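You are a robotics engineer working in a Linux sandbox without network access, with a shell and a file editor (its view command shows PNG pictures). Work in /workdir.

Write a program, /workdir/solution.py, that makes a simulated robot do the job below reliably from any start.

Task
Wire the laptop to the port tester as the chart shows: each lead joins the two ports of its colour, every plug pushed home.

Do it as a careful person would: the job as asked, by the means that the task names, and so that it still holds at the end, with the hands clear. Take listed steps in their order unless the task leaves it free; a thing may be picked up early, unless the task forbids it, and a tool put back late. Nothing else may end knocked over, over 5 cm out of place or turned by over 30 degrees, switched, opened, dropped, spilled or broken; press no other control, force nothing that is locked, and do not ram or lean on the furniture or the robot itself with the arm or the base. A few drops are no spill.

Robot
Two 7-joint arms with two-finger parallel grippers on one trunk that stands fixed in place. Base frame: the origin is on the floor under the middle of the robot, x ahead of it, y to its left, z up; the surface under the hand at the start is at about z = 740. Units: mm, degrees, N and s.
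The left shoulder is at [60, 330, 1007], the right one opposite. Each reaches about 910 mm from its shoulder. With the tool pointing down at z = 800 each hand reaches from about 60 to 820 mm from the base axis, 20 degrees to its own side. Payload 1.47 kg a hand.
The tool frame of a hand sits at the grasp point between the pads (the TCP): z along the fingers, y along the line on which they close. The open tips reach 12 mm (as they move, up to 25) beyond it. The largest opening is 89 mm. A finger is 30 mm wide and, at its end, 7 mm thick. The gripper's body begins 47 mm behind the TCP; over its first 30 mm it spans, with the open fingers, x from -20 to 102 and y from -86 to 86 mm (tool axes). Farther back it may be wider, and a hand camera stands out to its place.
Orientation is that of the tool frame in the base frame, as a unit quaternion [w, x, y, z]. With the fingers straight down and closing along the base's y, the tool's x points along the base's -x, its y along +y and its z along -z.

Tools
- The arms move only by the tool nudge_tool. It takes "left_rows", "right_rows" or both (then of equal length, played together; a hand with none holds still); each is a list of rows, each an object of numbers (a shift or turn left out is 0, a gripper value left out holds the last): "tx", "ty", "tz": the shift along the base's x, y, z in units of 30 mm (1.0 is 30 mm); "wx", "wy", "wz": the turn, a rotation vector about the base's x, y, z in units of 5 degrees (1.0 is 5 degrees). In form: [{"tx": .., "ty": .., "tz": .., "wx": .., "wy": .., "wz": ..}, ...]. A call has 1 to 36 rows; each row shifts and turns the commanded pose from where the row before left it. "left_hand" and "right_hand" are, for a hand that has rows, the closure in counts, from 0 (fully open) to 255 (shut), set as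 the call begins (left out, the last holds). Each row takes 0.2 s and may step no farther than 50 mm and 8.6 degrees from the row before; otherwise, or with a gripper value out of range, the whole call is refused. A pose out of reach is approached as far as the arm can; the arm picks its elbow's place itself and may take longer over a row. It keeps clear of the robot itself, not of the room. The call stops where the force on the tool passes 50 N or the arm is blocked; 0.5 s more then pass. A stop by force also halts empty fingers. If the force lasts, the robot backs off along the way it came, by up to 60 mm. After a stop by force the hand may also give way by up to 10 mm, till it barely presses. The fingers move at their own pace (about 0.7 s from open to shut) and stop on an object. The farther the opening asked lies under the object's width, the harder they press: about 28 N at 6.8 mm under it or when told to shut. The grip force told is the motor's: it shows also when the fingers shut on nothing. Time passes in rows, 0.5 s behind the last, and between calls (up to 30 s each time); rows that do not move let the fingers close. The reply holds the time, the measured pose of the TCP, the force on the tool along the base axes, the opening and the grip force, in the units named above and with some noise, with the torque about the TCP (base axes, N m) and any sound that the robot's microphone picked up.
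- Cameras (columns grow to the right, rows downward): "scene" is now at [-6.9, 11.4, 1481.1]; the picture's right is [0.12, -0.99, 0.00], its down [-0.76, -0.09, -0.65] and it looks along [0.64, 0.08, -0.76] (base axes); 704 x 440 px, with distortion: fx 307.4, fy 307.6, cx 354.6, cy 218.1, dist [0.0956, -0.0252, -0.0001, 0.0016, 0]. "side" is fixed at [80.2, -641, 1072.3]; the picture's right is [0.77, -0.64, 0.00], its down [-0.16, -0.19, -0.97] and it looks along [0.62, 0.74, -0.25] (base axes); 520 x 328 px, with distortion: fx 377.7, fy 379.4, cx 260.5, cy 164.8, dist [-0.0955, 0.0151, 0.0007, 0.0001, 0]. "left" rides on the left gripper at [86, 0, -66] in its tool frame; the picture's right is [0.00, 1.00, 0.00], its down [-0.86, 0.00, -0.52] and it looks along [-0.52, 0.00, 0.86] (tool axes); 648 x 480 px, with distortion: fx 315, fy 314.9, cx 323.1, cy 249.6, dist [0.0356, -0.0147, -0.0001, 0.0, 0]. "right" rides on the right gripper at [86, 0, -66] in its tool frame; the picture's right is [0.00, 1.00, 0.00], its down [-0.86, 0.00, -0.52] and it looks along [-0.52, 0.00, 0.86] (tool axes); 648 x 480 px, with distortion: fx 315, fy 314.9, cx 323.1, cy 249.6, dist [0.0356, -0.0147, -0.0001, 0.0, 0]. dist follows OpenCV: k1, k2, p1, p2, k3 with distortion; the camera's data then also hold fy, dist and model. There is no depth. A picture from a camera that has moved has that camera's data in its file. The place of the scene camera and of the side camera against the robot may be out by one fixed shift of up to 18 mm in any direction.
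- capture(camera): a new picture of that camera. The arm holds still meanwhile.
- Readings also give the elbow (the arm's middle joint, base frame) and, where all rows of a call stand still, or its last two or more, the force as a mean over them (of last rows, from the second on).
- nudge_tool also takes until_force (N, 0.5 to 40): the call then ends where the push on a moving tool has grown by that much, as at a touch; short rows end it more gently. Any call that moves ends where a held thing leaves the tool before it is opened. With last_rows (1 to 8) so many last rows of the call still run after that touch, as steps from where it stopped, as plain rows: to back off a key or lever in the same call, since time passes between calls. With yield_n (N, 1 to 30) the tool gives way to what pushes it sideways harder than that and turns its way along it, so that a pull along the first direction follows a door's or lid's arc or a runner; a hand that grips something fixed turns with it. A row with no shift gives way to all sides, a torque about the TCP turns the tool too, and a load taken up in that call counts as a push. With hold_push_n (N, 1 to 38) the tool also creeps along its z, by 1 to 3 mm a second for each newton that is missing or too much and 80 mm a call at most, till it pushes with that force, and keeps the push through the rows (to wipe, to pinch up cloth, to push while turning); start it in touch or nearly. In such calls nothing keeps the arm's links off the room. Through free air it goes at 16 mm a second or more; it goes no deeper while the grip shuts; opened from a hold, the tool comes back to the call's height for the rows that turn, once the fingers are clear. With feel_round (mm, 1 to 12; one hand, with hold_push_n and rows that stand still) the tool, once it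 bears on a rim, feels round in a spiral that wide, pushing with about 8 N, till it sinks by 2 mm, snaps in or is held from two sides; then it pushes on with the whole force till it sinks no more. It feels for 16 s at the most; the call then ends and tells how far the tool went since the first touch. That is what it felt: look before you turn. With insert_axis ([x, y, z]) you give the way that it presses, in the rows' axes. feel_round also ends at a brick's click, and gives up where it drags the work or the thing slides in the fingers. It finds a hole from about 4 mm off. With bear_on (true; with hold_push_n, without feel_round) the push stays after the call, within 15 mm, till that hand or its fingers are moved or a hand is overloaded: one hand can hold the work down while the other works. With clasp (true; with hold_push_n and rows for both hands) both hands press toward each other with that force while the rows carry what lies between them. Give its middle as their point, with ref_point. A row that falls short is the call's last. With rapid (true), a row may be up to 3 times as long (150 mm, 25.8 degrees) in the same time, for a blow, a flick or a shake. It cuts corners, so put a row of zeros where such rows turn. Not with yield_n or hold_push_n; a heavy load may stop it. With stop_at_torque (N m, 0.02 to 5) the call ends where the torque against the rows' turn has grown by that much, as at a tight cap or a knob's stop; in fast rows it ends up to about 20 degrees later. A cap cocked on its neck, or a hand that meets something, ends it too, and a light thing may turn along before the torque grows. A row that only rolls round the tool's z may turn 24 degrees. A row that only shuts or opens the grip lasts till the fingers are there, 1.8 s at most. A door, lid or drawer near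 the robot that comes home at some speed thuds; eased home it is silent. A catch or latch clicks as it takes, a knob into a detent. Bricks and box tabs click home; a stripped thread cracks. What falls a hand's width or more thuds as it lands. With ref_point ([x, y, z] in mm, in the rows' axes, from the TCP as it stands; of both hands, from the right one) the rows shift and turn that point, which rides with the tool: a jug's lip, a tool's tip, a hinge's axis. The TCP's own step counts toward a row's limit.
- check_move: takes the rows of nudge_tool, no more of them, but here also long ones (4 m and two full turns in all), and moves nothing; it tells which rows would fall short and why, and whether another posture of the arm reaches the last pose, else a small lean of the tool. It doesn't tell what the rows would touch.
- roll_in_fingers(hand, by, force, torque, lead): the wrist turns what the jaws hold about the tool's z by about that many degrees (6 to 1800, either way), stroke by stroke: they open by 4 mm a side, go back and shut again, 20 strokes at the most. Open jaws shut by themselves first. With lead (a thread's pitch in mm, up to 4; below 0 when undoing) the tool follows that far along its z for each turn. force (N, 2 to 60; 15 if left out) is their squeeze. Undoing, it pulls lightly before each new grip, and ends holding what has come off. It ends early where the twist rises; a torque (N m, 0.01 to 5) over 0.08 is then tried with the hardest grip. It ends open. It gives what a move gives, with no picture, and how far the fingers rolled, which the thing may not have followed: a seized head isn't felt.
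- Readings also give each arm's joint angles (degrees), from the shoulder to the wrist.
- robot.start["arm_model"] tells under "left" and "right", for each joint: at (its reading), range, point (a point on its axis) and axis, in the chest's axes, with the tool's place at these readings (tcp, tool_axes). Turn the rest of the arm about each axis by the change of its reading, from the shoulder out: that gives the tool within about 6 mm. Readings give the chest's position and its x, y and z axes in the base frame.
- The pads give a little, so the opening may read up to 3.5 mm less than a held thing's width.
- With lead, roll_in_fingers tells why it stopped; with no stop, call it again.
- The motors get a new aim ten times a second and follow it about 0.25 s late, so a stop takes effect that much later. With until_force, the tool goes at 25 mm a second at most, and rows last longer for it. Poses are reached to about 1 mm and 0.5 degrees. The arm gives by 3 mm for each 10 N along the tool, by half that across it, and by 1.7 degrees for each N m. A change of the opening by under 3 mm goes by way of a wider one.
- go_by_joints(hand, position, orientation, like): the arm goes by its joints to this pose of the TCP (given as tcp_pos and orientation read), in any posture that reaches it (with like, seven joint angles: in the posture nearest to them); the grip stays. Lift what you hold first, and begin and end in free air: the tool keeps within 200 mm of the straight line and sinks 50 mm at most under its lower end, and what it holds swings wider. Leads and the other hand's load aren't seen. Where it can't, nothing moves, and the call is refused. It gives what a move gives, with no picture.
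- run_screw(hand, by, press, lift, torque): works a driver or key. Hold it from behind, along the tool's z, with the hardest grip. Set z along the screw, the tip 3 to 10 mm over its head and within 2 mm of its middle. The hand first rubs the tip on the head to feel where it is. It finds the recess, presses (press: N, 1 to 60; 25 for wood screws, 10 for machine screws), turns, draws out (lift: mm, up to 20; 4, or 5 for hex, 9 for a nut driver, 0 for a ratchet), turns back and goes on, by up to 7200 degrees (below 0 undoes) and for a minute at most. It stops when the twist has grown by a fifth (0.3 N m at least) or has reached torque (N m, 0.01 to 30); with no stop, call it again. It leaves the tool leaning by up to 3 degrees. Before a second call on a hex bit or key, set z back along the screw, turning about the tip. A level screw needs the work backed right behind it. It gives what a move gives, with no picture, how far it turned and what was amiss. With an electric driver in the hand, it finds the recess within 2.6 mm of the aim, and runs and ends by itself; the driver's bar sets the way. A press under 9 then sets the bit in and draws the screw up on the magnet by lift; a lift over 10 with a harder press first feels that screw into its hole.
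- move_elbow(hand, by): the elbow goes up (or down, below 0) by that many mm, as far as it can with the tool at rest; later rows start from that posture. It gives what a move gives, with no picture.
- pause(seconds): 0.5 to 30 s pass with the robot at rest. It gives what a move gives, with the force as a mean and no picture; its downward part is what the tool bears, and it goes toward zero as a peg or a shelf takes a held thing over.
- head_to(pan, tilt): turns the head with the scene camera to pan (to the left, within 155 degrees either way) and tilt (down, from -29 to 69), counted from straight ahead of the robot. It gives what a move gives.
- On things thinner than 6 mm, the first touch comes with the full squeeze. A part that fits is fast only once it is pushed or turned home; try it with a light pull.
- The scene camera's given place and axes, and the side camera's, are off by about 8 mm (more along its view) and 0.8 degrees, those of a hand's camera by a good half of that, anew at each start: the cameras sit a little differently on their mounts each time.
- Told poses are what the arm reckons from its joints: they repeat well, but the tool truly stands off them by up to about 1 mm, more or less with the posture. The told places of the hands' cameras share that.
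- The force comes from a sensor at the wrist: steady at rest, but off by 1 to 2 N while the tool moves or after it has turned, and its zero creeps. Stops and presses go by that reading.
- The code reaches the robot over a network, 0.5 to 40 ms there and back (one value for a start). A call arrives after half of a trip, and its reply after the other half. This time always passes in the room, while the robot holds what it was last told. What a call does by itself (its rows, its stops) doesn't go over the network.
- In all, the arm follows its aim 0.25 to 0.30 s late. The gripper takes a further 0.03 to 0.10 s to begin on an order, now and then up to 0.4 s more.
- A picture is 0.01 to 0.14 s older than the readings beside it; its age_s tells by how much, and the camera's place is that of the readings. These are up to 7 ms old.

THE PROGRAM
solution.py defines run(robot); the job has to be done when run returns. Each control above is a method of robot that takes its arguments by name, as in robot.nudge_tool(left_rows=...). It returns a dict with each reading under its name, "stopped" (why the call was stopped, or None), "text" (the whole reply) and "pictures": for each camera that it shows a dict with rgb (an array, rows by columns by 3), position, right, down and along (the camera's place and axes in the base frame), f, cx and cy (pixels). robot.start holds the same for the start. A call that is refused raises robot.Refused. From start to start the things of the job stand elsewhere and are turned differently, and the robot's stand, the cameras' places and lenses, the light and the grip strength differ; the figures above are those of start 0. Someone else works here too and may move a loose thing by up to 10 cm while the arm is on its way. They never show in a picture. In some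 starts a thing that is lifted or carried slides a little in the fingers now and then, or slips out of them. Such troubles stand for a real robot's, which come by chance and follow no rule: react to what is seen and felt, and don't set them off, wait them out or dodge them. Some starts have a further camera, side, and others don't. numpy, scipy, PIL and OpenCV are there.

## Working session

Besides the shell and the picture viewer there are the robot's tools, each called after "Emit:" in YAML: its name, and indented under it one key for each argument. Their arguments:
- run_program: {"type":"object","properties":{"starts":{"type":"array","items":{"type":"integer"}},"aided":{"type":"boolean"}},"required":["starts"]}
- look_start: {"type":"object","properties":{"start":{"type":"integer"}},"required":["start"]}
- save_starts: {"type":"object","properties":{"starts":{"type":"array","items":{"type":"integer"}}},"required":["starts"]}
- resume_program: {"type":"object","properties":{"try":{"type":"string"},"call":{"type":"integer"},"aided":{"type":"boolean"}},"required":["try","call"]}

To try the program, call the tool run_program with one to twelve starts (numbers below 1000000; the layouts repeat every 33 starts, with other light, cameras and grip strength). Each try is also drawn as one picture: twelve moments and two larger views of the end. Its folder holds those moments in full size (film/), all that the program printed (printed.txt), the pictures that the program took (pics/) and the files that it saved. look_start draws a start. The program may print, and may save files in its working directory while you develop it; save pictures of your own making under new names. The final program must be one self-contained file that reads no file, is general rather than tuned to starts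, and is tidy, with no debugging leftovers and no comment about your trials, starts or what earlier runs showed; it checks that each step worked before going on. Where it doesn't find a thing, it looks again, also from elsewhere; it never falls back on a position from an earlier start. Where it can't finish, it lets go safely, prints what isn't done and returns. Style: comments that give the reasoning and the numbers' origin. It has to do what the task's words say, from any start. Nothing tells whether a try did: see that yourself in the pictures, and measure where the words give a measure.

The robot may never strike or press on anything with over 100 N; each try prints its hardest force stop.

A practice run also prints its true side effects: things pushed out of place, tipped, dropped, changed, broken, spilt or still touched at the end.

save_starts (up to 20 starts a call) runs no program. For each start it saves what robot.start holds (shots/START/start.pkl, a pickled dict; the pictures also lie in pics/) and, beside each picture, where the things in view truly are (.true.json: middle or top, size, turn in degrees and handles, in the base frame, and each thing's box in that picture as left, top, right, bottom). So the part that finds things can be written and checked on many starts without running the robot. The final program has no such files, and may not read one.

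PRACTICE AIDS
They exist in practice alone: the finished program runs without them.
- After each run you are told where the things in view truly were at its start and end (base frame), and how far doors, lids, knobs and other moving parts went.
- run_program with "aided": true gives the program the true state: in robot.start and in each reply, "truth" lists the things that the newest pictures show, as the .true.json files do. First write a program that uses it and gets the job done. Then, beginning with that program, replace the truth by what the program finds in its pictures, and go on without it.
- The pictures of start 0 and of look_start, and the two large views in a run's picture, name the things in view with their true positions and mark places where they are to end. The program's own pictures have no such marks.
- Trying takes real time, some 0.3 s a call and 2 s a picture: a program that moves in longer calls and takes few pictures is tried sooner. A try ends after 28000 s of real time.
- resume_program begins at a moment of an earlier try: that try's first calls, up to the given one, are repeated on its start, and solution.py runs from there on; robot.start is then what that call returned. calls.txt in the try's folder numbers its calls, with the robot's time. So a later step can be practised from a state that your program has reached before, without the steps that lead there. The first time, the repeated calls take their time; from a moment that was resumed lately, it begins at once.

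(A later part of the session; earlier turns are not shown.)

```bash
cd /workdir && cat src/f_table.py src/z_debug.py
```

```text
# ----------------------------------------------------------------------------------------------
# What lies on the table
# ----------------------------------------------------------------------------------------------

# Where the fingers can take a lead: on a plug's body or, with plug None, on its cable.
Hold = namedtuple("Hold", "colour place heading plug cost")


def seated(rig, row, colour):
    """A plug as it sits when it is home: its shoulder against the port's face."""
    middle = rig.port(row, colour) - rig.axes[:, 0] * KINDS[colour].length / 2
    return Plug(colour, (*middle, rig.heading, 0, 0))


def anchor_of(rig, home, colour):
    """Where the cable leaves the plug that is home; None for a lead that is still loose."""
    for row in ROWS:
        if (row, colour) in home:
            return seated(rig, row, colour).along(-KINDS[colour].length / 2 - RELIEF)
    return None


def hold_on(plug, table, cost=0.0, grip=GRIP):
    """The fingertips come level with the plug's underside."""
    place = plug.along(grip) + tool_axes(plug.heading, plug.rise)[:, 2] * plug.kind.height / 2
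    return Hold(plug.colour, np.r_[place[:2], max(place[2], table)], plug.heading, plug, cost)


def raise_hold(views, hold):
    """A hold on a cable from the first view, at the height where the second view has that cable too."""
    stretch = hold.place + CABLE_Z * UP + np.outer(np.arange(-10.0, 11.0, 2.0), toward(hold.heading))
    rays = stretch - views[0].place
    points = stretch + np.multiply.outer(np.arange(61.0), rays / rays[:, 2:])
    uv = views[1].project(points)
    seen = np.minimum(sample(views[1].likeness(hold.colour), uv), 1) * views[1].shows(uv)
    agreed = gaussian_filter1d(seen.mean(1), 1.5, mode="nearest")
    height = agreed.argmax()
    # Where there is room under the cable, the fingertips go 8 mm below its middle.
    place = np.r_[points[height].mean(0)[:2], hold.place[2] + max(height + CABLE_Z - 8, 0)]
    return hold._replace(place=place, cost=hold.cost + 0.2 * height) if agreed[height] > 0.45 else None


def plug_boxes(rig, home, length=33):
    """The plugs in their ports, in the rig's frame."""
    ports = [rig.local(rig.port(row, colour)) for row, colour in home]
    return [((x - length, x), (y - 13, y + 13), (z - 9, z + 9)) for x, y, z in ports]


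def solid_boxes(rig, home):
    return [TESTER_BOX, LAPTOP_BOX] + plug_boxes(rig, home)


def hand_fits(rig, home, place, heading, opening):
    """Whether the hand stays 3 mm clear of the rig with its fingertips down at place."""
    # Along the heading, half the width and the height over the tips of: tips, fingers, joints, links, body, camera.
    parts = (((-15, 15), opening / 2 + 7, 0), ((-15, 15), opening / 2 + 15, 17), ((-17, 17), opening / 2 + 25, 40),
             ((-20, 20), opening / 2 + 45, 55), ((-38, 38), 70, 72), ((-102, -38), 16, 72))
    points = np.array([(x, y, z - 3) for (back, front), half, z in parts
                       for x in np.linspace(back - 3, front + 3, 7) for y in np.linspace(-half - 3, half + 3, 9)])
    x, y, z = rig.local(place + points @ turn("z", heading).T).T
    return not any(((xs[0] < x) & (x < xs[1]) & (ys[0] < y) & (y < ys[1]) & (z < zs[1])).any()
                   for xs, ys, zs in solid_boxes(rig, home))


def share(mask, size):
    """For each cell, how much of the square of that size round it is set."""
    return cv2.blur(np.float32(mask), (size, size))


class Table(Plan):
    """A map of a part of the table, filled in view by view."""

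    def __init__(self, rig, home, x_range, y_range):
        super().__init__(np.round(x_range), np.round(y_range))
        self.rig, self.home, self.z = rig, home, rig.origin[2]
        self.places = np.stack([self.x, self.y, np.full(self.x.shape, self.z)], -1)
        self.inward = rig.local(self.places)[..., 0] + STRIP
        self.grey = np.zeros(self.x.shape, bool)
        self.colours = {colour: np.zeros(self.x.shape, bool) for colour in KINDS}
        self.range = np.full(self.x.shape, np.inf)
        self.plugs = []

    def add(self, view):
        """Each cell is taken from the nearest camera that shows it."""
        pixels = self.pixels(view, self.z + CABLE_Z)
        distance = np.linalg.norm(self.places - view.place, axis=2)
        nearer = (flatten(self.unmasked(view), pixels) > 0) & (distance < self.range) & (self.inward > 0)
        self.range[nearer] = distance[nearer]
        _, sat, value = (flatten(channel, pixels) for channel in view.hsv)
        plain = nearer & (sat < 0.17)
        if plain.any():
            self.grey[nearer] = (plain & (value > 0.45 * np.median(value[plain])))[nearer]
        for colour in KINDS:
            self.colours[colour][nearer] = flatten(view.likeness(colour), pixels)[nearer] > 0.45

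    def unmasked(self, view, colour="white"):
        """The pixels that show no fixed thing of that colour. Much of the rig is white, so all of it counts."""
        boxes = solid_boxes(self.rig, self.home)
        if colour != "white":
            boxes = plug_boxes(self.rig, [port for port in self.home if port[1] == colour], 48)
            for patch in PATCHES:
                half = (4, 19, 19) if patch.upright else (12, 19, 2)
                boxes += [np.add(patch.middle, np.outer((-1, 1), half)).T] * (patch.colour == colour)
        usable = view.free.copy()
        for box in boxes:
            view.fill(usable, self.rig.at(corners(box)), 0)
        return usable

    def _lumps(self, view, colour, usable):
        """Lumps of a colour, without those on the chart behind the laptop. White shows only against the table."""
        lumps = [(lump, *self.rig.local(lump)) for lump in spot_lumps(view, colour, self, self.z, usable)]
        return [lump for lump, x, y, _ in lumps if (x > 2 - STRIP or colour != "white") and (x < 220 or abs(y) > 230)]

    def spot_plugs(self, view, colour):
        """Note what may be plugs in one view, taking them to lie flat on the table."""
        usable = self.unmasked(view, colour)
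        for lump in self._lumps(view, colour, usable):
            rough = match_plug(view, colour, lump, usable)
            if rough.quality > 0.5:
                plug = fit_plug([view], rough, (5, 5, 0, 10, 0, 0))
                plug.quality = (plug.quality + min(rough.quality, 1.0)) / 2
                # Among the finished leads a plug may hang well above the table, and then fits badly.
                self._keep(view, plug, 0.45 if self.home and abs(self.rig.local(lump)[1]) < 260 else 0.7)

    def locate_plugs(self, views, colour):
        """Note the plugs that two views agree on, however they lie."""
        usable = self.unmasked(views[0], colour)
        for lump in self._lumps(views[0], colour, usable):
            self._keep(views[0], locate_plug(views, colour, lump, usable), 0.65)

    def _keep(self, view, plug, least):
        same = [p for p in self.plugs if p.colour == plug.colour and np.linalg.norm(p.middle - plug.middle) < 35]
        if plug.quality > max([least] + [p.quality for p in same]):
            plug.crowding = {grip: self._crowding(view, plug, grip) for grip in (GRIP, NOSE_GRIP)}
            self.plugs = [p for p in self.plugs if p not in same] + [plug]

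    def _crowding(self, view, plug, grip):
        """The share of the fingers' landing places, left and right of a plug, that leads take up."""
        kind, usable = plug.kind, self.unmasked(view)
        view.fill(usable, plug.at(corners([(-size / 2 - 2, size / 2 + 2) for size in kind[2:5]])), 0)
        spots = [(x + grip, side * (kind.width / 2 + y), 3 - kind.height / 2)
                 for x in range(-17, 18) for y in range(2, 13) for side in (-1, 1)]
        uv = view.project(plug.middle + spots @ turn("z", plug.heading).T)
        taken = np.any([sample(view.likeness(colour), uv) > 0.5 for colour in KINDS], 0)
        return float(np.mean(taken & view.shows(uv, usable)))

    def lead(self, colour):
        """The cells of a lead: its colour on the grey table, without wide things such as cloth or tray."""
        cells = self.colours[colour] & (self.inward > 9)  # the table's edge glints white
        cells &= (share(share(cells, 41) > 0.62, 71) < 1e-4) & (share(self.grey, 41) > 0.3)
        # Specks such as metal tips are left out.
        _, labels, stats, _ = cv2.connectedComponentsWithStats(cv2.dilate(np.uint8(cells), disc(11)))
        return np.uint8(cells & (np.hypot(stats[:, 2], stats[:, 3]) > 55)[labels])

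    def room(self, colour):
        """For each cell, how far the nearest thing is that is neither bare table nor that lead."""
        others = np.any([self.lead(other) for other in KINDS if other != colour], 0)
        bare = cv2.morphologyEx(np.uint8(self.grey), cv2.MORPH_CLOSE, disc(5))
        free = (bare | cv2.dilate(self.lead(colour), disc(27))) & ~others
        return cv2.distanceTransform(free | (self.inward < 6), cv2.DIST_L2, 5)

    def crossings(self):
        """The pairs (upper, lower) of leads that cross: the upper one fills a short gap in the lower."""
        leads = {colour: self.lead(colour) for colour in KINDS}
        cover = {}
        for lower, cells in leads.items():
            bridged = np.zeros_like(cells)
            for heading in range(0, 180, 10):
                end = np.round(17 * toward(heading)[:2]).astype(int)
                line = cv2.line(np.zeros((35, 35), np.uint8), (17 - end).tolist(), (17 + end).tolist(), 1)
                bridged |= cv2.morphologyEx(cells, cv2.MORPH_CLOSE, line)
            cover.update({(upper, lower): int(np.sum(bridged & ~cells & leads[upper])) for upper in KINDS})
        note("cover", {k: v for k, v in cover.items() if v})
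        return {(upper, lower) for upper, lower in cover if cover[upper, lower] > 0.35 * cover[lower, upper] + 5}

    def among_loops(self, places, colours=None):
        """Where a hand would bear on the loops of these leads (else, the finished ones). That can pull a plug."""
        x, y, _ = np.moveaxis(self.rig.local(places), -1, 0)
        colours = colours or [colour for colour in KINDS if all((row, colour) in self.home for row in ROWS)]
        ends = [[port_y(row, colour) for row in ROWS] for colour in colours]
        return (x > -LOOP_REACH - 20) & np.any([(min(ys) - 30 < y) & (y < max(ys) + 30) for ys in ends], 0)

    def plug_holds(self, colour):
        holds = []
        for plug in (plug for plug in self.plugs if plug.colour == colour):
            for grip, crowding in plug.crowding.items():
                # Metal noses are as grey as the table, so the crowding misses them.
                noses = sum(np.linalg.norm(other.tip - plug.along(grip)) < 26 for other in self.plugs if other is not plug)
                cost = 300 * max(crowding - 0.02, 0) + 30 * noses + 40 * self.among_loops(plug.along(grip))
                cost += 60 * max(0.85 - plug.quality, 0) + 30 * (plug.quality < 0.65) + 18 * (grip == NOSE_GRIP)
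                holds.append(hold_on(plug, self.z, cost, grip))
        return holds

    def cable_holds(self, colour):
        """Straight, free stretches of the cable, heading for its nearer free end; cheapest near that end."""
        cells = self.lead(colour)
        points = self.places[cells > 0]
        room, holds = self.room(colour), []
        root = self.root(colour, points[:1])
        span = CABLE / 2 if anchor_of(self.rig, self.home, colour) is None else CABLE
        for point in points[::12]:
            near = points[np.linalg.norm(points - point, axis=1) < 16]
            if len(near) > 40:
                spreads, directions = np.linalg.eigh(np.cov(near.T))
                place, along = near.mean(0), directions[:, 2]
                # A 4 mm cable through that circle has a variance of 85 along it and under 2 across.
                if spreads[2] > 50 and spreads[1] < 5 and self.read(room, place) > 12:
                    cost = 0.1 * abs(span - 30 - np.linalg.norm(place - root)) + max(22 - self.read(room, place), 0)
                    cost += 40 * self.among_loops(place)
                    holds.append(Hold(colour, place, heading_of(along * np.sign(np.sum(along * (place - root)))), None, 25 + cost))
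        return sorted(holds, key=lambda hold: hold.cost)

    def root(self, colour, guess=None):
        """The place from which a lead's free end comes: its anchor, or the middle of a loose lead."""
        anchor = anchor_of(self.rig, self.home, colour)
        points = self.places[self.lead(colour) > 0]
        return anchor if anchor is not None else points.mean(0) if len(points) > 600 else guess



import pickle, time, os, traceback
np.set_printoptions(suppress=True, precision=2, linewidth=200)
_T0=time.time(); _N=[0]; _C=[0]; _L=open('log.txt','w'); _B=[None]; _J=[None]
def _p(*a): print(*a,file=_L,flush=True)
def note(*a): _p('#',*[round(float(x),2) if isinstance(x,(float,np.floating)) else x for x in a])
def _state():
    j=_J[0]
    return dict(home=sorted(j.home),twisted={k:bool(v) for k,v in j.twisted.items()},arms=[None if a.rig is None else (a.mount.tolist(),a.cast.tolist(),[*a.rig.origin.tolist(),a.rig.heading]) for a in j.arms],call=_C[0])
def keep(arm,view):
    _N[0]+=1
    pickle.dump(dict(view.picture,rgb=cv2.imencode('.png',view.picture['rgb'])[1],mount=arm.mount,cast=arm.cast,opening=arm.opening,arm=arm.name,tcp=arm.place,rig=None if arm.rig is None else (*arm.rig.origin,arm.rig.heading),truth=_B[0],state=_state(),held=arm.held and (arm.held.colour,arm.held.pose)),open('p%03d.pkl'%_N[0],'wb'))
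    _p('  pic p%03d'%_N[0],arm.name)
    return view
_look=Arm.look
Arm.look=lambda a: keep(a,_look(a))
def trace(arm,off,options):
    r=arm.body.reading
    _p('    >c%d t%.0f r%.0f'%(_C[0],r['clock'],time.time()-_T0),arm.name[0],arm.aim.round(1),'h%.0f'%arm.heading,'e',(arm.place-arm.aim).round(1),off.round(1),'F',arm.read('contact_force'),'w',arm.opening,np.round(arm.read('joint angles')).astype(int),r['text'].split('head pan')[1].partition('\n')[2].replace('\n',' | ').replace('the force on the tool changed by as much as was asked; the commanded pose now lies on the row\'s line, as far along as the tool got','touch')[:400])
class _Count:
    def __init__(s,r): s._r=r
    def __getattr__(s,k):
        v=getattr(s._r,k)
        if k in('start','Refused'): return v
        def f(**kw):
            _C[0]+=1; r=v(**kw)
            if k=='capture': _B[0]=r.get('truth')
            return r
        return f
_RESUME=None; _TRIES=24
_ready=Job.get_ready
def _get_ready(j):
    _J[0]=j
    if not _RESUME: return _ready(j)
    for a,(m,c,r) in zip(j.arms,_RESUME['arms']): a.mount,a.cast,a.rig=np.array(m),np.array(c),Rig(*r)
    j.rig=Rig(*np.mean([r for _,_,r in _RESUME['arms']],0)); j.home|=set(map(tuple,_RESUME['home'])); j.twisted=_RESUME['twisted']; _C[0]=_RESUME['call']
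Job.get_ready=_get_ready
_run=run
def run(robot):
    try: _run(_Count(robot))
    except Exception: _p(traceback.format_exc()); raise
```

```bash
cd /workdir && sed -n 1,260p src/g_job.py
```

```text
# ----------------------------------------------------------------------------------------------
# The job
# ----------------------------------------------------------------------------------------------

HANG = 312.0
HANG_BACK = 50.0
LAY_SPAN = {"tester": 270.0, "laptop": 280.0}
OVER_LOOPS = 135.0


class Setback(Exception):
    """A step didn't work out; the table has to be looked at again."""


def rolls(colour):
    return KINDS[colour].width - KINDS[colour].height < 3


def rows_of(colour):
    return ("laptop", "tester") if rolls(colour) else ("tester", "laptop")


def neighbours(colour, finished):
    """To which sides of a tester port finished leads run by, half a pitch off and 40 mm higher."""
    offsets = [port_y("laptop", other) - port_y("tester", colour) for other in finished]
    return [np.sign(offset) for offset in offsets if abs(offset) < PITCH]


def spans(lead, colour):
    """Whether the tester port of that colour lies between the two ports of a lead."""
    y = port_y("tester", colour)
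    return (port_y("tester", lead) - y) * (port_y("laptop", lead) - y) < 0


def sits_well(held):
    """Whether a plug in the fingers can go home: shoulder free, and no more askew than the hand can make up for."""
    return held is not None and -32 < held.rise < 17 and held.along(held.kind.length / 2)[0] > FINGER_HALF


class Job:
    def __init__(self, robot):
        self.body = Body(robot)
        self.arms = self.body.arms
        self.home = set()
        self.misses = []
        self.crossings = set()
        self.twisted = {}
        self.rig = self.table = None

    def other(self, arm):
        return self.arms[arm is self.arms[0]]

    def park(self, arm):
        place = np.array([400.0, arm.side * 560.0, 1020.0])
        if np.linalg.norm(arm.aim - place) > 10:
            arm.go((place, arm.side * 160.0), step=48)

    def find_rig(self):
        for arm in self.arms:
            arm.unwind(np.array([470.0, arm.side * 230.0, 1000.0]), arm.side * 15.0)
        for heading in (15.0, 50.0, 90.0):
            found = []
            for arm in self.arms:
                arm.go((arm.aim, arm.side * heading))
                view = arm.look()
                view = View(view.picture, arm.place, arm.opening, arm.mount, colour_cast(view, 0.0))
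                found.append(search_rig(view, np.arange(500, 760, 4.0), np.arange(-450, 450, 4.0), np.arange(-12, 12.1, 3)))
            rig, count = max(found, key=lambda pair: pair[1])
            note("rig", rig.origin, [c for _, c in found])
            if count > 6:
                return rig
        raise Setback("the tester is not to be seen")

    def get_ready(self):
        rig = self.find_rig()
        for arm in self.arms:
            self.park(self.other(arm))
            for _ in range(3):
                y = arm.side * np.clip(arm.side * rig.origin[1] + 20, -80, 150) - rig.origin[1]
                poses = ((-35, 70, 5), (10, 125, 5), (-50, 170, 15), (-30, 150, 70), (-20, 150, 125), (-20, 150, 180))
                views = []
                for x, z, heading in poses if abs(arm.heading) < 90 else poses[::-1]:
                    arm.go((rig.at((x, y, z)), arm.side * heading), opening=22, rest=2)
                    views.append(arm.look())
                arm.cast = np.median([colour_cast(view, rig.origin[1]) for view in views], 0)
                views = [View(view.picture, view.tcp, arm.opening, np.zeros(6), arm.cast) for view in views]
                arm.go((rig.at((-110, y, z)), arm.heading), (rig.at((-110, y, FINGER_REACH + 16)), arm.side * max(abs(arm.heading), 30)))
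                arm.shift(-22 * UP, step=1, until_force=3)
                if abs(arm.place[2] - FINGER_REACH - TABLE_Z) < 2.5:
                    rig.origin[2] = arm.place[2] - FINGER_REACH
                arm.shift(150 * UP)
                arm.mount, arm.rig, agreed = calibrate(views, rig)
                note("share", agreed, arm.cast)
                if agreed > 0.6:
                    break
                rig = self.find_rig()
                self.park(self.other(arm))
            else:
                raise Setback("the tester's ports can't be measured")
        self.rig = Rig(*np.mean([(*arm.rig.origin, arm.rig.heading) for arm in self.arms], 0))
        self.twisted = {colour: not self.serves(self.looper(colour), rows_of(colour)[1], colour) for colour in KINDS}

    def next_row(self, colour):
        return next((row for row in rows_of(colour) if (row, colour) not in self.home), None)

    def survey(self, wide):
        x, y, _ = self.rig.origin
        self.table = Table(self.rig, self.home, (x - STRIP - 60, x + (330 if wide else 120)), (y - 520, y + 600))
        for x, y, heading in ((50, 256, 90), (-30, 230, 180))[not wide:]:
            routes = {}
            for arm in self.arms:
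                place = arm.within(self.rig.at((x, arm.side * y, 260)))
                if abs(arm.read("joint angles")[2]) > 45:
                    arm.unwind(arm.within(np.r_[arm.aim[:2], place[2]], 30), arm.bearable(arm.heading, arm.aim, 140))
                routes[arm] = arm.route([(place, arm.side * heading)])
            self.body.play(routes, opening=0, rest=1)
            for arm in self.arms:
                view = arm.look()
                self.table.add(view)
                for colour in filter(self.next_row, KINDS):
                    self.table.spot_plugs(view, colour)
        note("survey", *["%s(%.0f,%.0f,h%.0f q%.2f c%.2f)" % (p.colour, *p.middle[:2], p.heading, p.quality, p.crowding[GRIP]) for p in self.table.plugs])
        if wide:
            self.crossings = self.table.crossings()

    def serves(self, arm, row, colour):
        return arm.slack(hold_on(seated(self.rig, row, colour), 0).place + FINGER_REACH * UP) > 10

    def looper(self, colour):
        """The arm that turns the second plug round by the side on which its port lies."""
        first, second = rows_of(colour)
        return self.arms[port_y(second, colour) < port_y(first, colour)]

    def fits(self, arm, hold):
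        opening = (hold.plug.kind.width if hold.plug else 6) + 8
        return arm.reaches(hold.place, hold.heading, 8, 160) and hand_fits(self.rig, self.home, hold.place, hold.heading, opening)

    def order_costs(self):
        """For each lead that isn't in the tester yet: the trouble of the best order that begins with it."""
        loose = [colour for colour in ROWS["tester"] if anchor_of(self.rig, self.home, colour) is None]
        costs = {}
        for order in permutations(loose):
            finished, cost = [colour for colour in KINDS if colour not in loose], 0.0
            for index, colour in enumerate(order):
                cost += 2 * len(neighbours(colour, finished)) ** 2
                cost += 12 * sum(self.twisted[lead] and spans(lead, colour) for lead in finished)
                cost += 8 * sum((upper, colour) in self.crossings for upper in order[index + 1:])
                cost += 3 * sum(rolls(colour) and not rolls(lead) for lead in finished)
                finished.append(colour)
            if order:
                costs[order[0]] = min(cost, costs.get(order[0], cost))
        return {colour: cost - min(costs.values()) for colour, cost in costs.items()}

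    def dearer(self, holds):
        """Holds in the order of their cost, those that have failed before made dearer."""
        def misses(hold):
            return sum(3 + 27 * (bool(miss.plug) == bool(hold.plug) and np.linalg.norm((miss.place - hold.place)[:2]) < 25)
                       for miss in self.misses if miss.colour == hold.colour)

        return sorted((hold._replace(cost=hold.cost + misses(hold)) for hold in holds), key=lambda hold: hold.cost)

    def choose(self):
        options, order = [], self.order_costs()
        for colour in filter(self.next_row, KINDS):
            row, loose = self.next_row(colour), anchor_of(self.rig, self.home, colour) is None
            holds = self.dearer(self.table.plug_holds(colour) + self.table.cable_holds(colour))
            for arm in self.arms:
                hold = next((hold for hold in holds if self.fits(arm, hold)), None)
                if hold:
                    cost = hold.cost + 5 * (not self.serves(arm, row, colour)) - 0.001 * arm.slack(hold.place)
                    if loose:
                        cost += 80 + order[colour] + 0.15 * self.lay_spot(arm, colour)[-1]
                        cost -= 25 * self.table.among_loops(hold.place, KINDS)
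                        cost += 0.1 * self.hang_spot(arm, hold)[1] * any((upper, colour) in self.crossings for upper in order)
                    else:
                        cost += 2 * (arm is not self.looper(colour))
                    options.append((cost, arm, hold))
        note("options", *["%s/%s/%s %.1f" % (h.colour, a.name[0], "p" if h.plug else "c", c) for c, a, h in options], order)
        return min(options, key=lambda option: option[0], default=(None, None, None))[1:]

    def look_twice(self, arm, hold):
        """Two views of a hold, 90 mm apart. The hand stays 55 mm ahead, so that its shadow misses it."""
        height = max(self.rig.origin[2] + OVER_LOOPS, hold.place[2] + 105)
        over = np.r_[(hold.place + 55 * toward(hold.heading))[:2], height]
        aside = 45 * toward(hold.heading + 90)
        aside *= np.copysign(1.0, aside @ (over - arm.shoulder))
        outer = arm.within(over + aside)
        views = []
        for place in sorted((outer, arm.within(outer - 2 * aside)), key=lambda p: np.linalg.norm(p - arm.aim)):
            arm.go((place, arm.bearable(arm.wound(hold.heading, hold.place), place)), opening=25, rest=1)
            views.append(arm.look())
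        return views

    def close_look(self, arm, hold):
        for _ in range(3):
            views = self.look_twice(arm, hold)
            near = Table(arm.rig, self.home, *[(c - 130, c + 130) for c in hold.place[:2]])
            if hold.plug:
                near.locate_plugs(views, hold.colour)
                holds = near.plug_holds(hold.colour)
            else:
                near.add(views[0])
                holds = [h._replace(heading=hold.heading + (h.heading - hold.heading + 90) % 180 - 90)
                         for h in self.dearer(near.cable_holds(hold.colour)) if h.cost < hold.cost + 25]
                holds = list(filter(None, (raise_hold(views, h) for h in holds)))
            holds.sort(key=lambda h: h.cost + 0.2 * np.linalg.norm(h.place - hold.place))
            former, hold = hold, next((h for h in holds if self.fits(arm, h)), None)
            if hold is None:
                raise Setback("it is no longer where it was seen")
            note("close", hold.place - arm.rig.origin[2] * UP, hold.heading, hold.cost, *((hold.plug.pose, hold.plug.quality, hold.plug.crowding[GRIP]) if hold.plug else ()))
            if np.linalg.norm(hold.place - former.place) < 25 and abs(wrap(hold.heading - former.heading)) < 25:
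                break
        return hold

    def grasp(self, arm, hold):
        plug, table = hold.plug, arm.rig.origin[2]
        width, height = (plug.kind.width, plug.kind.height) if plug else (4.0, 6.0)
        heading = arm.wound(hold.heading, hold.place)
        lean = np.clip(plug.rise, -35, 20) if plug and abs(plug.rise) > 7 else 0.0
        goal = hold.place - FINGER_REACH * tool_axes(heading, lean)[:, 2]
        on_table = hold.place[2] < table + 1.5 and not lean
        over = arm.within(np.r_[goal[:2], max(table + OVER_LOOPS - 10, goal[2] + 40)], 2)
        if not arm.go((over, heading, lean), (goal + (height + 3) * UP, heading, lean), opening=max(width, 6) + 8, step=30):
            raise Setback("the hand doesn't get there")
        free = arm.shift(-(height + 3 + 4 * on_table) * UP, step=1.5, until_force=3)
        early = arm.place[2] - goal[2]
        if not free:
            arm.shift((arm.place[2] + (0.7 if early < 1.5 else 1.5) - arm.aim[2]) * UP)
        if early > height - 4:
            note("grasp", hold.colour, "touched", early, "w", arm.opening)
            raise Setback("a finger has landed on something")
        arm.shift(np.zeros(3), opening=0, rest=2)
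        if plug and arm.opening > width + 1.5 and early < 1.5:
            arm.grip(width + 8)
            arm.shift(4 * UP)
            arm.shift(np.zeros(3), opening=0, rest=2)
        note("grasp", hold.colour, "touched", early, "w", arm.opening, arm.read("grip_force"), arm.place[2] - FINGER_REACH - table)
        if not 0.6 * min(width, height) < arm.opening < width + 2 or arm.read("grip_force") < 8:
            raise Setback("the fingers don't hold what they should")
        arm.width, arm.held = arm.opening, None
        if plug and abs(arm.opening - width) < 1.1:
            middle = (plug.middle - arm.place) @ arm.axes @ FLIP * (1, 0, 1)
            arm.held = Plug(plug.colour, (*middle, 0, plug.rise - lean, 0))

    def check_grip(self, arm):
        """Look between the fingers; if the plug has slid or tilted there, reckon with its new seat."""
        seen, shift = plug_in_hand(arm.look(), arm.held)
        note("inhand", shift, seen.rise - arm.held.rise, seen.quality, arm.held.pose)
        return seen if seen.quality > 0.5 and (abs(shift) > 1.3 or abs(seen.rise - arm.held.rise) > 7) else arm.held

    def carry(self, arm, *stops, **options):
        done = arm.go(*stops, **options)
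        if not arm.holding:
            raise Setback("lost on the way")
        if not done:
            raise Setback("stopped on the way")

    def let_go(self, arm, wider=10.0):
        arm.grip(arm.opening + wider)
        arm.width = arm.held = None
```

```bash
cd /workdir && sed -n 261,510p src/g_job.py
```

```text
        height = max(arm.aim[2], self.rig.origin[2] + OVER_LOOPS + 15)
        arm.go((arm.within(np.r_[arm.aim[:2], height], 3), arm.heading, arm.lean))

    def set_down(self, arm, hold, root):
        colour, table = hold.colour, self.table
        anchor = anchor_of(self.rig, self.home, colour)
        if anchor is None:
            reach, tail = np.linalg.norm((arm.aim - root)[:2]), 30.0 if hold.plug else 80.0
        else:
            reach = 255.0 if hold.plug else np.linalg.norm(hold.place - anchor)
            tail = 30.0 if hold.plug else np.clip(290 - reach, 60, 150)
        places = table.places[::8, ::8].reshape(-1, 1, 3)
        bends = np.arange(-75.0, 76.0, 15.0)
        headings = arm.wound(heading_of(places - root) + bends, places)
        ends = places + (tail - 20) * toward(headings)
        room = table.room(colour)
        spare = reach - 8 - 0.25 * abs(bends) - np.linalg.norm(places - root, axis=2)
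        cost = (3 * np.maximum(30 - table.read(room, places), 0) + 3 * np.maximum(45 - table.read(room, ends), 0)
                + np.maximum(70 - np.minimum(table.read(table.inward, places), table.read(table.inward, ends)), 0) ** 1.3
                + 0.1 * abs(np.linalg.norm((places - arm.aim)[..., :2], axis=2) - 60) + 0.1 * abs(bends)
                + 0.05 * abs(headings - arm.heading) + 2 * np.maximum(self.rig.local(ends)[..., 0] + 50, 0))
        cost += 0.3 * np.maximum(spare, 0) + (0 if anchor is None else 1000 * (spare < 0))
        cost += 1000 * ~arm.reaches(places, headings, 15, 150) + 60 * (table.among_loops(places) | table.among_loops(ends))
        takers = [a for a in self.arms if self.serves(a, self.next_row(colour), colour)]
        cost += 3 * np.maximum(40 - np.max([a.slack(ends + FINGER_REACH * UP) for a in takers], 0), 0)
        cost += 30 * ~np.any([a.reaches(ends, headings, 10, 150) for a in takers], 0)
        for index in np.argsort(cost, axis=None)[:300]:
            i, j = np.unravel_index(index, cost.shape)
            if hand_fits(self.rig, self.home, places[i, 0], headings[i, j], arm.width + 10):
                break
        on_side = hold.plug and arm.width < hold.plug.kind.width - 1.1
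        goal, heading = places[i, 0] + (FINGER_REACH + (35 if on_side else 2)) * UP, headings[i, j]
        lean = np.clip(-arm.held.rise, -25, 25) if arm.held else 0.0
        note("set down", goal, heading, cost[i, j], "reach", reach, "tail", tail)
        stops = []
        for part, turned in ((0.1, 0.0), (0.5, 0.5), (1.0, 1.0)):
            place = np.r_[(arm.aim + part * (goal - arm.aim))[:2], table.z + OVER_LOOPS]
            if anchor is not None:
                out = place - 22 * UP - anchor
                out[2] = min(out[2], 0.65 * (reach - 18))
                out[:2] *= min(1.0, np.sqrt((reach - 18) ** 2 - out[2] ** 2) / np.linalg.norm(out[:2]))
                place = anchor + 22 * UP + out
            stops.append((arm.within(place), arm.heading + turned * (heading - arm.heading)))
        self.carry(arm, *stops, (goal + 12 * UP, heading, lean), step=20)
        arm.shift(-12 * UP, step=2, until_force=3)
        self.let_go(arm, 25.0 if on_side else 10.0)

    def lay_spot(self, arm, colour):
        table, (first, second) = self.table, rows_of(colour)
        anchor = np.r_[anchor_of(self.rig, {(first, colour)}, colour)[:2], table.z]
        runs = np.arange(-89.0, 90.0, 2.0)
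        tips = anchor - LAY_SPAN[first] * toward(runs)
        headings = arm.bearable(runs, tips + 80 * toward(runs), 145)
        # Plugging in drags the free plug 20 mm along, and the cable's spring moves it outward, a round one most.
        rests = tips + 20 * toward(runs) - (20 if rolls(colour) else 8) * self.rig.axes[:, 0]
        room = table.room(colour)
        free = np.min([table.read(room, rests + back * toward(runs + 12 * np.sign(runs))) + 0.3 * max(back - 45, 0)
                       for back in range(0, 121, 15)], 0)
        cost = 2 * np.maximum(42 - free, 0) + 0.05 * abs(headings - runs) + rolls(colour) * np.maximum(abs(runs) - 52, 0)
        cost += 0.02 * np.maximum((85 if rolls(colour) else 110) - table.read(table.inward, rests), 0) ** 1.8
        cost += 3 * np.maximum(-arm.slack(tips + HANG_BACK * toward(headings) + HANG * UP), 0)
        # The bent cable leaves the free plug turned by 1.45 times the run's angle.
        grips = rests + 25 * toward(runs)
        takes = {a: self.serves(a, second, colour) & a.reaches(grips, 180 + 1.45 * runs, 25, 152) for a in self.arms}
        cost += 30 * ~np.any(list(takes.values()), 0) + 10 * ~takes[self.looper(colour)] + 40 * table.among_loops(grips)
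        best = cost.argmin()
        return tips[best], headings[best], runs[best], cost[best]

    def hang_spot(self, arm, hold):
        """Where the hand lifts a loose lead to, and by how much that falls short of the best place.

        A lead that lies across it or is twisted round it comes along and slides off below the hand,
        up to its own length away. So the place is beside the rig, 300 mm in from the table's edge.
        """
        y = self.rig.local(hold.place - 120 * toward(hold.heading))[1]
        top = self.rig.at((300 - STRIP, np.copysign(np.clip(abs(y), 235, 400), y), HANG + 20)) + HANG_BACK * toward(hold.heading)
        return arm.within(top), np.linalg.norm(arm.within(top) - top)

    def lay_out(self, arm, row, hold):
        colour = hold.colour
        tip, last, run, cost = self.lay_spot(arm, colour)
        top, drag = self.hang_spot(arm, hold)
        note("lay", cost, tip, last, run, "drag", drag)
        stops = (arm.aim + 50 * UP, top, arm.within(top + 70 * UP))
        self.carry(arm, *[(place, arm.bearable(arm.heading, place, 160)) for place in stops], step=20, ramp=4)

        def hand(along, height):
            return arm.within(tip + along * toward(run) + HANG_BACK * toward(last) + height * UP, 3)

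        self.carry(arm, (hand(-20, HANG + 70), last), ramp=5.4)
        self.carry(arm, (hand(-20, HANG + 10), last), (hand(90, HANG - 27), last), (hand(170, HANG - 97), 0.7 * last),
                   (self.way_in(arm, row, colour), self.rig.heading), step=22)
        return tip

    def way_in(self, arm, row, colour):
        """Where the hand comes down before a port: at the tester, to the side of a lead that runs by."""
        aside = -12 * sum(neighbours(colour, [c for r, c in self.home if r == "laptop"])) * (row == "tester")
        return arm.rig.at((ROW_MIDDLE[row][0] - 55, port_y(row, colour) + aside, OVER_LOOPS - (13 if row == "tester" else 5)))

    def plugged(self, arm, row, colour):
        """The TCP's place and the hand's lean with the held plug home."""
        lean = np.clip(-arm.held.rise, -5, 20)
        tip = seated(arm.rig, row, colour).tip
        return tip - tool_axes(arm.rig.heading, lean) @ FLIP @ arm.held.tip, lean

    def bring(self, arm, row, colour):
        rig, stops = arm.rig, []
        goal, lean = self.plugged(arm, row, colour)
        above = self.way_in(arm, row, colour)
        anchor = anchor_of(rig, self.home, colour)
        if anchor is not None:
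            out = (arm.aim - anchor)[:2]
            lifted = np.r_[anchor[:2] + out * min(1.0, 195 / np.linalg.norm(out)), rig.origin[2] + OVER_LOOPS]
            via = rig.at((-70, rig.local((anchor + goal) / 2)[1], OVER_LOOPS + 10))
            if row == "tester":
                via = rig.at((-100, port_y(row, colour) + 30 * self.looper(colour).side, OVER_LOOPS + 10))
            stops = [(arm.aim + 20 * UP, arm.heading), (arm.within(lifted), arm.heading), (via, 0.4 * arm.heading)]
        stops += [(place, rig.heading, lean) for place in (above, np.r_[above[:2], goal[2] + 4], goal - 32 * rig.axes[:, 0])]
        self.carry(arm, *stops, rest=1, step=30)

    def press(self, arm):
        """Push along the port, harder if need be. True once the plug is heard to snap in."""
        for force, step in ((17, 1.5), (30, 1.0)):
            arm.shift(20 * arm.rig.axes[:, 0], step=step, until_force=force)
            if "snap" in self.body.told:
                return True
            note("JAM", force, arm.rig.local(arm.place)[0])
        return False

    def insert(self, arm, row, colour):
        kind, ahead, grasped = KINDS[colour], arm.rig.axes[:, 0], arm.held
        for trial in range(2):
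            arm.held = grasped if trial and arm.held is not grasped else self.check_grip(arm)
            if not sits_well(arm.held):
                break
            goal, lean = self.plugged(arm, row, colour)
            self.carry(arm, (goal - (kind.tip + 4) * ahead, arm.rig.heading, lean))
            for feel in (False, True):
                if feel:
                    arm.shift(goal - (kind.tip + 1) * ahead - arm.aim, step=3)
                    arm.shift(np.zeros(3), rest=2, hold_push_n=20, feel_round=4, insert_axis=list(map(float, ahead)))
                else:
                    arm.shift((kind.tip + 10) * ahead, step=1.5, until_force=6)
                note("contact", row, colour, "short", (goal - arm.place) @ ahead, "tip", kind.tip, "off", arm.place - goal)
                entered = (goal - arm.place) @ ahead < kind.tip - 2.5
                if "snap" in self.body.told or entered and self.press(arm):
                    note("pushed", row, colour, "short", (goal - arm.place) @ ahead, True, "off", arm.place - goal)
                    self.leave_home(arm, row, colour)
                    return
            note("NOSNAP")
            arm.shift(arm.place - arm.aim - 0.5 * ahead)
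            self.carry(arm, (goal - 32 * ahead, arm.rig.heading, lean), step=10)
        raise Setback("it doesn't go in")

    def leave_home(self, arm, row, colour):
        """Take the push off before the fingers open, or the arm would spring ahead."""
        self.home.add((row, colour))
        arm.shift(arm.place - arm.aim - 0.5 * arm.rig.axes[:, 0])
        self.let_go(arm, 7.0)

    def attempt(self, arm, hold):
        colour, row = hold.colour, self.next_row(hold.colour)
        note("JOB", arm.name, colour, row, "plug" if hold.plug else "CABLE")
        self.park(self.other(arm))
        root = self.table.root(colour, hold.place - 150 * toward(hold.heading))
        hold = self.close_look(arm, hold)
        self.grasp(arm, hold)
        try:
            if sits_well(arm.held) and self.serves(arm, row, colour):
                if anchor_of(self.rig, self.home, colour) is None:
                    root = self.lay_out(arm, row, hold)
                self.bring(arm, row, colour)
                self.insert(arm, row, colour)
                if self.next_row(colour) is None:
                    self.twisted[colour] = arm is not self.looper(colour)
                return True
        except Setback as setback:
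            if not arm.holding:
                raise
            note("HELD", setback)
        self.set_down(arm, hold, root)
        return False

    def inspect(self):
        """Look at all ports from three places. Plugs that are gone count as loose again; gives those that stand out."""
        views = []
        for y in (95, 10, -75):
            place = self.rig.at((35, y, 180))
            arm = max(self.arms, key=lambda a: min(a.slack(place), 30) - 0.01 * np.linalg.norm(a.aim - place))
            self.park(self.other(arm))
            arm.go((arm.within(place), arm.bearable(arm.side * 5.0, place, 165)), opening=80, rest=1)
            views.append(arm.look())
        outs = {port: plug_in_port(views, seated(self.rig, *port)) for port in self.home}
        note("inspect", {port: out for port, out in outs.items() if out != 0})
        self.home -= {port for port, out in outs.items() if out is None}
        return {port: out for port, out in outs.items() if out}

    def push_home(self, row, colour, out):
        arm = max(self.arms, key=lambda a: a.slack(self.rig.port(row, colour)))
        self.park(self.other(arm))
        plug = seated(arm.rig, row, colour)
        try:
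            self.grasp(arm, hold_on(Plug(colour, (*plug.along(-out), *plug.pose[3:])), 0))
            self.press(arm)
            self.leave_home(arm, row, colour)
        except Setback:
            self.let_go(arm, 7.0)

    def work(self):
        wide = True
        for _ in range(_TRIES):
            if len(self.home) == 14:
                self.proud = self.inspect()
                if len(self.home) == 14 and not self.proud:
                    return
                for (row, colour), out in self.proud.items():
                    self.push_home(row, colour, out)
                continue
            self.survey(wide)
            arm, hold = self.choose()
            if hold is None:
                if wide:
                    break
                wide = True
                continue
            wide = False
            self.misses.append(hold)
            try:
                if self.attempt(arm, hold):
                    self.misses = [miss for miss in self.misses if miss.colour != hold.colour]
            except Setback as setback:
                note("SETBACK", setback)
                wide = True
                arm.look()
                self.let_go(arm)
        self.proud = self.inspect()


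def run(robot):
    job = Job(robot)
    job.get_ready()
    job.work()
    for arm in job.arms:
        job.park(arm)
    print(len(job.home), "home", job.proud)
```

```bash
cd /workdir && ls runs | tail -30; ls dev; cat dev/lib.py dev/t5.py dev/br.py dev/top.py dev/rs.py dev/sub.py dev/mk.sh
```

```text
012_start2
012_start22
012_start24
012_start3
012_start5
012_start9
013_start12
013_start17
013_start2
013_start3
014_start3
015_start3
016_start16
016_start21
016_start24
016_start3
016_start32
016_start4
016_start7
016_start9
017_start33
017_start34
017_start39
017_start41
017_start43
017_start44
017_start46
017_start47
017_start54
017_start65
all.py
base.py
br.py
e1.py
e2.py
e3.py
e4.py
e5.py
g1.py
g2.py
g3.py
g4.py
g5.py
g6.py
h1.py
h2.py
h3.py
i1.py
kin.py
last.sh
lay.py
lay.txt
lg.sh
lib.py
ly.py
mk.sh
mont.py
rs.py
seg.sh
src_011
src_012
sub.py
t1.py
t2.py
t3.py
t4.py
t5.py
top.py
tr.py
x1.py
import glob,pickle,sys,os
for _f in sorted(glob.glob('/workdir/src/[a-y]*.py')): exec(compile(open(_f).read(),_f,'exec'))
np.set_printoptions(suppress=True, precision=2, linewidth=200)
def note(*a): print('  #',*[round(float(x),2) if isinstance(x,(float,np.floating)) else x for x in a])
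def P(run,i):
    p=pickle.load(open(f"/workdir/runs/{run}/p{i:03d}.pkl","rb"))
    if p["rgb"].ndim<3: p["rgb"]=cv2.imdecode(p["rgb"],1)
    return p
def V(run,i):
    p=P(run,i); v=View(p,p["tcp"],p["opening"],p["mount"],p["cast"]); v.rig=Rig(*p["rig"]) if p["rig"] else None; return v
def draw(view,plugs,r=55,sc=3,like=None):
    c=view.project(plugs[0].middle); 
    M=np.array([[sc,0,-(c[0]-r)*sc],[0,sc,-(c[1]-r)*sc]])
    src=view.picture['rgb'][:,:,::-1] if like is None else cv2.cvtColor((view.likeness(like)*200).astype(np.uint8),cv2.COLOR_GRAY2BGR)
    im=cv2.warpAffine(np.ascontiguousarray(src),M,(int(2*r*sc),int(2*r*sc)),flags=cv2.INTER_CUBIC)
    for p,col in zip(plugs,[(255,255,0),(255,0,255),(0,0,0)]*3):
        uv=(view.project(p.at(p.outline()))-c+r)*sc
        cv2.polylines(im,[cv2.convexHull((uv*16).astype(np.int32))],True,col,1,cv2.LINE_AA,4)
        t=(view.project(p.tip)-c+r)*sc; cv2.circle(im,tuple(t.astype(int)),2,col,-1)
    cv2.putText(im,'%.2f'%plugs[0].quality,(2,12),0,.4,(0,0,255),1)
    return im
def sheet(ims,cols,name='a'):
    H=max(i.shape[0] for i in ims);W=max(i.shape[1] for i in ims)
    o=np.zeros((H*((len(ims)+cols-1)//cols),W*cols,3),np.uint8)
    for k,i in enumerate(ims): o[k//cols*H:k//cols*H+i.shape[0],k%cols*W:k%cols*W+i.shape[1]]=i
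    cv2.imwrite('/workdir/view/'+name+'.png',o)
exec(open('/workdir/dev/lib.py').read())
import time,types
def fake(run,ids,home,wide=False):
    st=pickle.load(open('/workdir/shots/0/start.pkl','rb'))
    j=Job(types.SimpleNamespace(start=st)); vs=[V(run,i) for i in ids]
    j.rig=vs[0].rig; j.home|=set(home)
    for a in j.arms: a.rig=j.rig
    j.twisted={c: not j.serves(j.looper(c),'laptop',c) for c in KINDS}
    x,y,_=j.rig.origin
    j.table=Table(j.rig,j.home,(x-235,x+(330 if wide else 120)),(y-520,y+600))
    for v in vs:
        j.table.add(v)
        for c in filter(j.next_row,KINDS): j.table.spot_plugs(v,c)
    print(["%s(%.0f,%.0f,h%.0f q%.2f c%.2f)" % (p.colour, *p.middle[:2], p.heading, p.quality, p.crowding[GRIP]) for p in j.table.plugs])
    if wide: j.crossings=j.table.crossings()
    return j
if __name__=='__main__':
  for run in('011_start3','011_start8'):
    t0=time.time(); j=fake(run,(17,18,19,20),[],True); print(time.time()-t0); t0=time.time()
    j.choose(); print(time.time()-t0)
  # stereo from a survey and a close view of one arm
  for run,a,b,c in(('011_start3',97,96,'purple'),('011_start3',91,90,'purple'),('011_start8',97,95,'green'),('011_start8',21,19,'purple'),('011_start8',37,35,'white')):
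    vs=[V(run,a),V(run,b)]; t0=time.time()
    t=Table(vs[0].rig,set(),*[(x-130,x+130) for x in vs[0].place[:2]]); t.locate_plugs(vs,c); print([(p.pose,p.quality) for p in t.plugs],time.time()-t0)
import sys,re,glob
# brief: one line per attempt
for run in sorted(sum([glob.glob('/workdir/runs/'+a) for a in sys.argv[1:] if a[0]!='-'],[])):
    print('==',run.split('/')[-1]); out=[]; pic=0; call=0; ok=True
    for l in open(run+'/log.txt'):
        w=l.split()
        if l.startswith('  pic'): pic=int(w[1][1:])
        elif l.startswith('    >c'):
            call=int(w[0][2:])
            if out:
                if 'passed its limit' in l: out[-1]+=' FORCE@c%d'%call
                if 'thud' in l: out[-1]+=' THUD@c%d'%call
                if 'left the' in l or 'slid' in l or 'slip' in l: out[-1]+=' SLIP@c%d'%call
        elif l.startswith('# JOB'): out.append('p%d c%d %s %s %s%s'%(pic,call,w[2][0],w[3],w[4][0].upper(),'' if w[5]=='plug' else ' '+' '.join(w[5:])))
        elif l.startswith('# cover'): out.append(re.sub("[(){}',]",'',l[2:].strip()))
        elif not l.startswith('#'): out.append('ERR '+l.rstrip())
        elif not out: pass
        elif w[1]=='grasp': out[-1]+=' t%s w%s'%(w[4],w[6])
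        elif w[1]=='close':
            n=list(map(float,re.findall(r'-?[\d.]+',l)))
            if len(n)>6: out[-1]+=' z%.1f r%.0f/%.0f q%.2f'%(n[2],n[9],n[10],n[11])
        elif w[1]=='inhand': out[-1]+=' h(%.1f,%.0f)'%(float(w[2]),float(w[3]))+('MOVED' if abs(float(w[2]))>1.3 or abs(float(w[3]))>7 else '')
        elif w[1]=='lay': out[-1]+=' lay%.0f'%float(w[2])
        elif w[1]=='set': out[-1]+=' SETDOWN'
        elif w[1]=='contact': out[-1]+=' in%.0f'%(float(w[7])-float(w[5]))
        elif w[1]=='pushed': out[-1]+=' s%.1f%s'%(float(w[5]),'' if w[6]=='True' else ' NOSNAP')
        elif w[1].isupper(): out[-1]+=' '+l[2:].strip()[:60]
    last=None
    for o in out:
        o=o.replace('SETBACK it is no longer where it was seen','GONE').replace("the fingers don't hold what they should",'grip')
        key=' '.join(o.split()[2:])
        if key==last: print('"',end=''); continue
        last=key
        if '-a' in sys.argv or re.search('[A-Z]{3}',o): print('\n'+o,end='')
        elif o[0]=='p': print(' | ok',*o.split()[2:5],end='')
    print()
exec(open('/workdir/dev/lib.py').read())
# top.py [cols=2] run:lastpic,lastpic ...   (lastpic = right picture of a survey)
ims=[]; args=sys.argv[1:]; cols=2
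if args[0].isdigit(): cols=int(args.pop(0))
for a in args:
    run,ids=a.split(':')
    for i in map(int,ids.split(',')):
        l,r=V(run,i-1),V(run,i); s=1.3*cols/2
        x,y=np.meshgrid(np.arange(110,-240,-s),np.arange(480,-440,-s),indexing='ij')
        pts=r.rig.at(np.stack([x,y,x*0+3],-1))
        A,B=[flatten(v.picture['rgb'],v.project(pts).astype(np.float32))[:,:,::-1] for v in(l,r)]
        im=np.ascontiguousarray(np.where((y>0)[...,None],A,B)); cv2.putText(im,'%s p%d'%(run[9:],i),(2,14),0,.5,(0,255,255)); im[:,-2:]=0; ims.append(im)
sheet(ims,cols)
# rs.py run pic [extra.py]: build solution.py to resume after that picture
import sys,pickle,os
s=pickle.load(open('/workdir/runs/%s/p%03d.pkl'%(sys.argv[1],int(sys.argv[2])),'rb'))['state']
os.system('sh /workdir/dev/mk.sh')
open('/workdir/solution.py','a').write('\n_RESUME=%r\n'%s+''.join(open(f).read() for f in sys.argv[3:]))
print('call',s['call'],len(s['home']),'home')
def sub(f,a,b):
    f='/workdir/src/'+[x for x in __import__('os').listdir('/workdir/src') if x.startswith(f)][0]
    s=open(f).read(); assert a in s,(f,a); open(f,'w').write(s.replace(a,b,1))
cd /workdir; cat src/[a-z]*.py > solution.py; python -m pyflakes solution.py 2>/dev/null; python -c "import ast;ast.parse(open('/workdir/solution.py').read())"
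```

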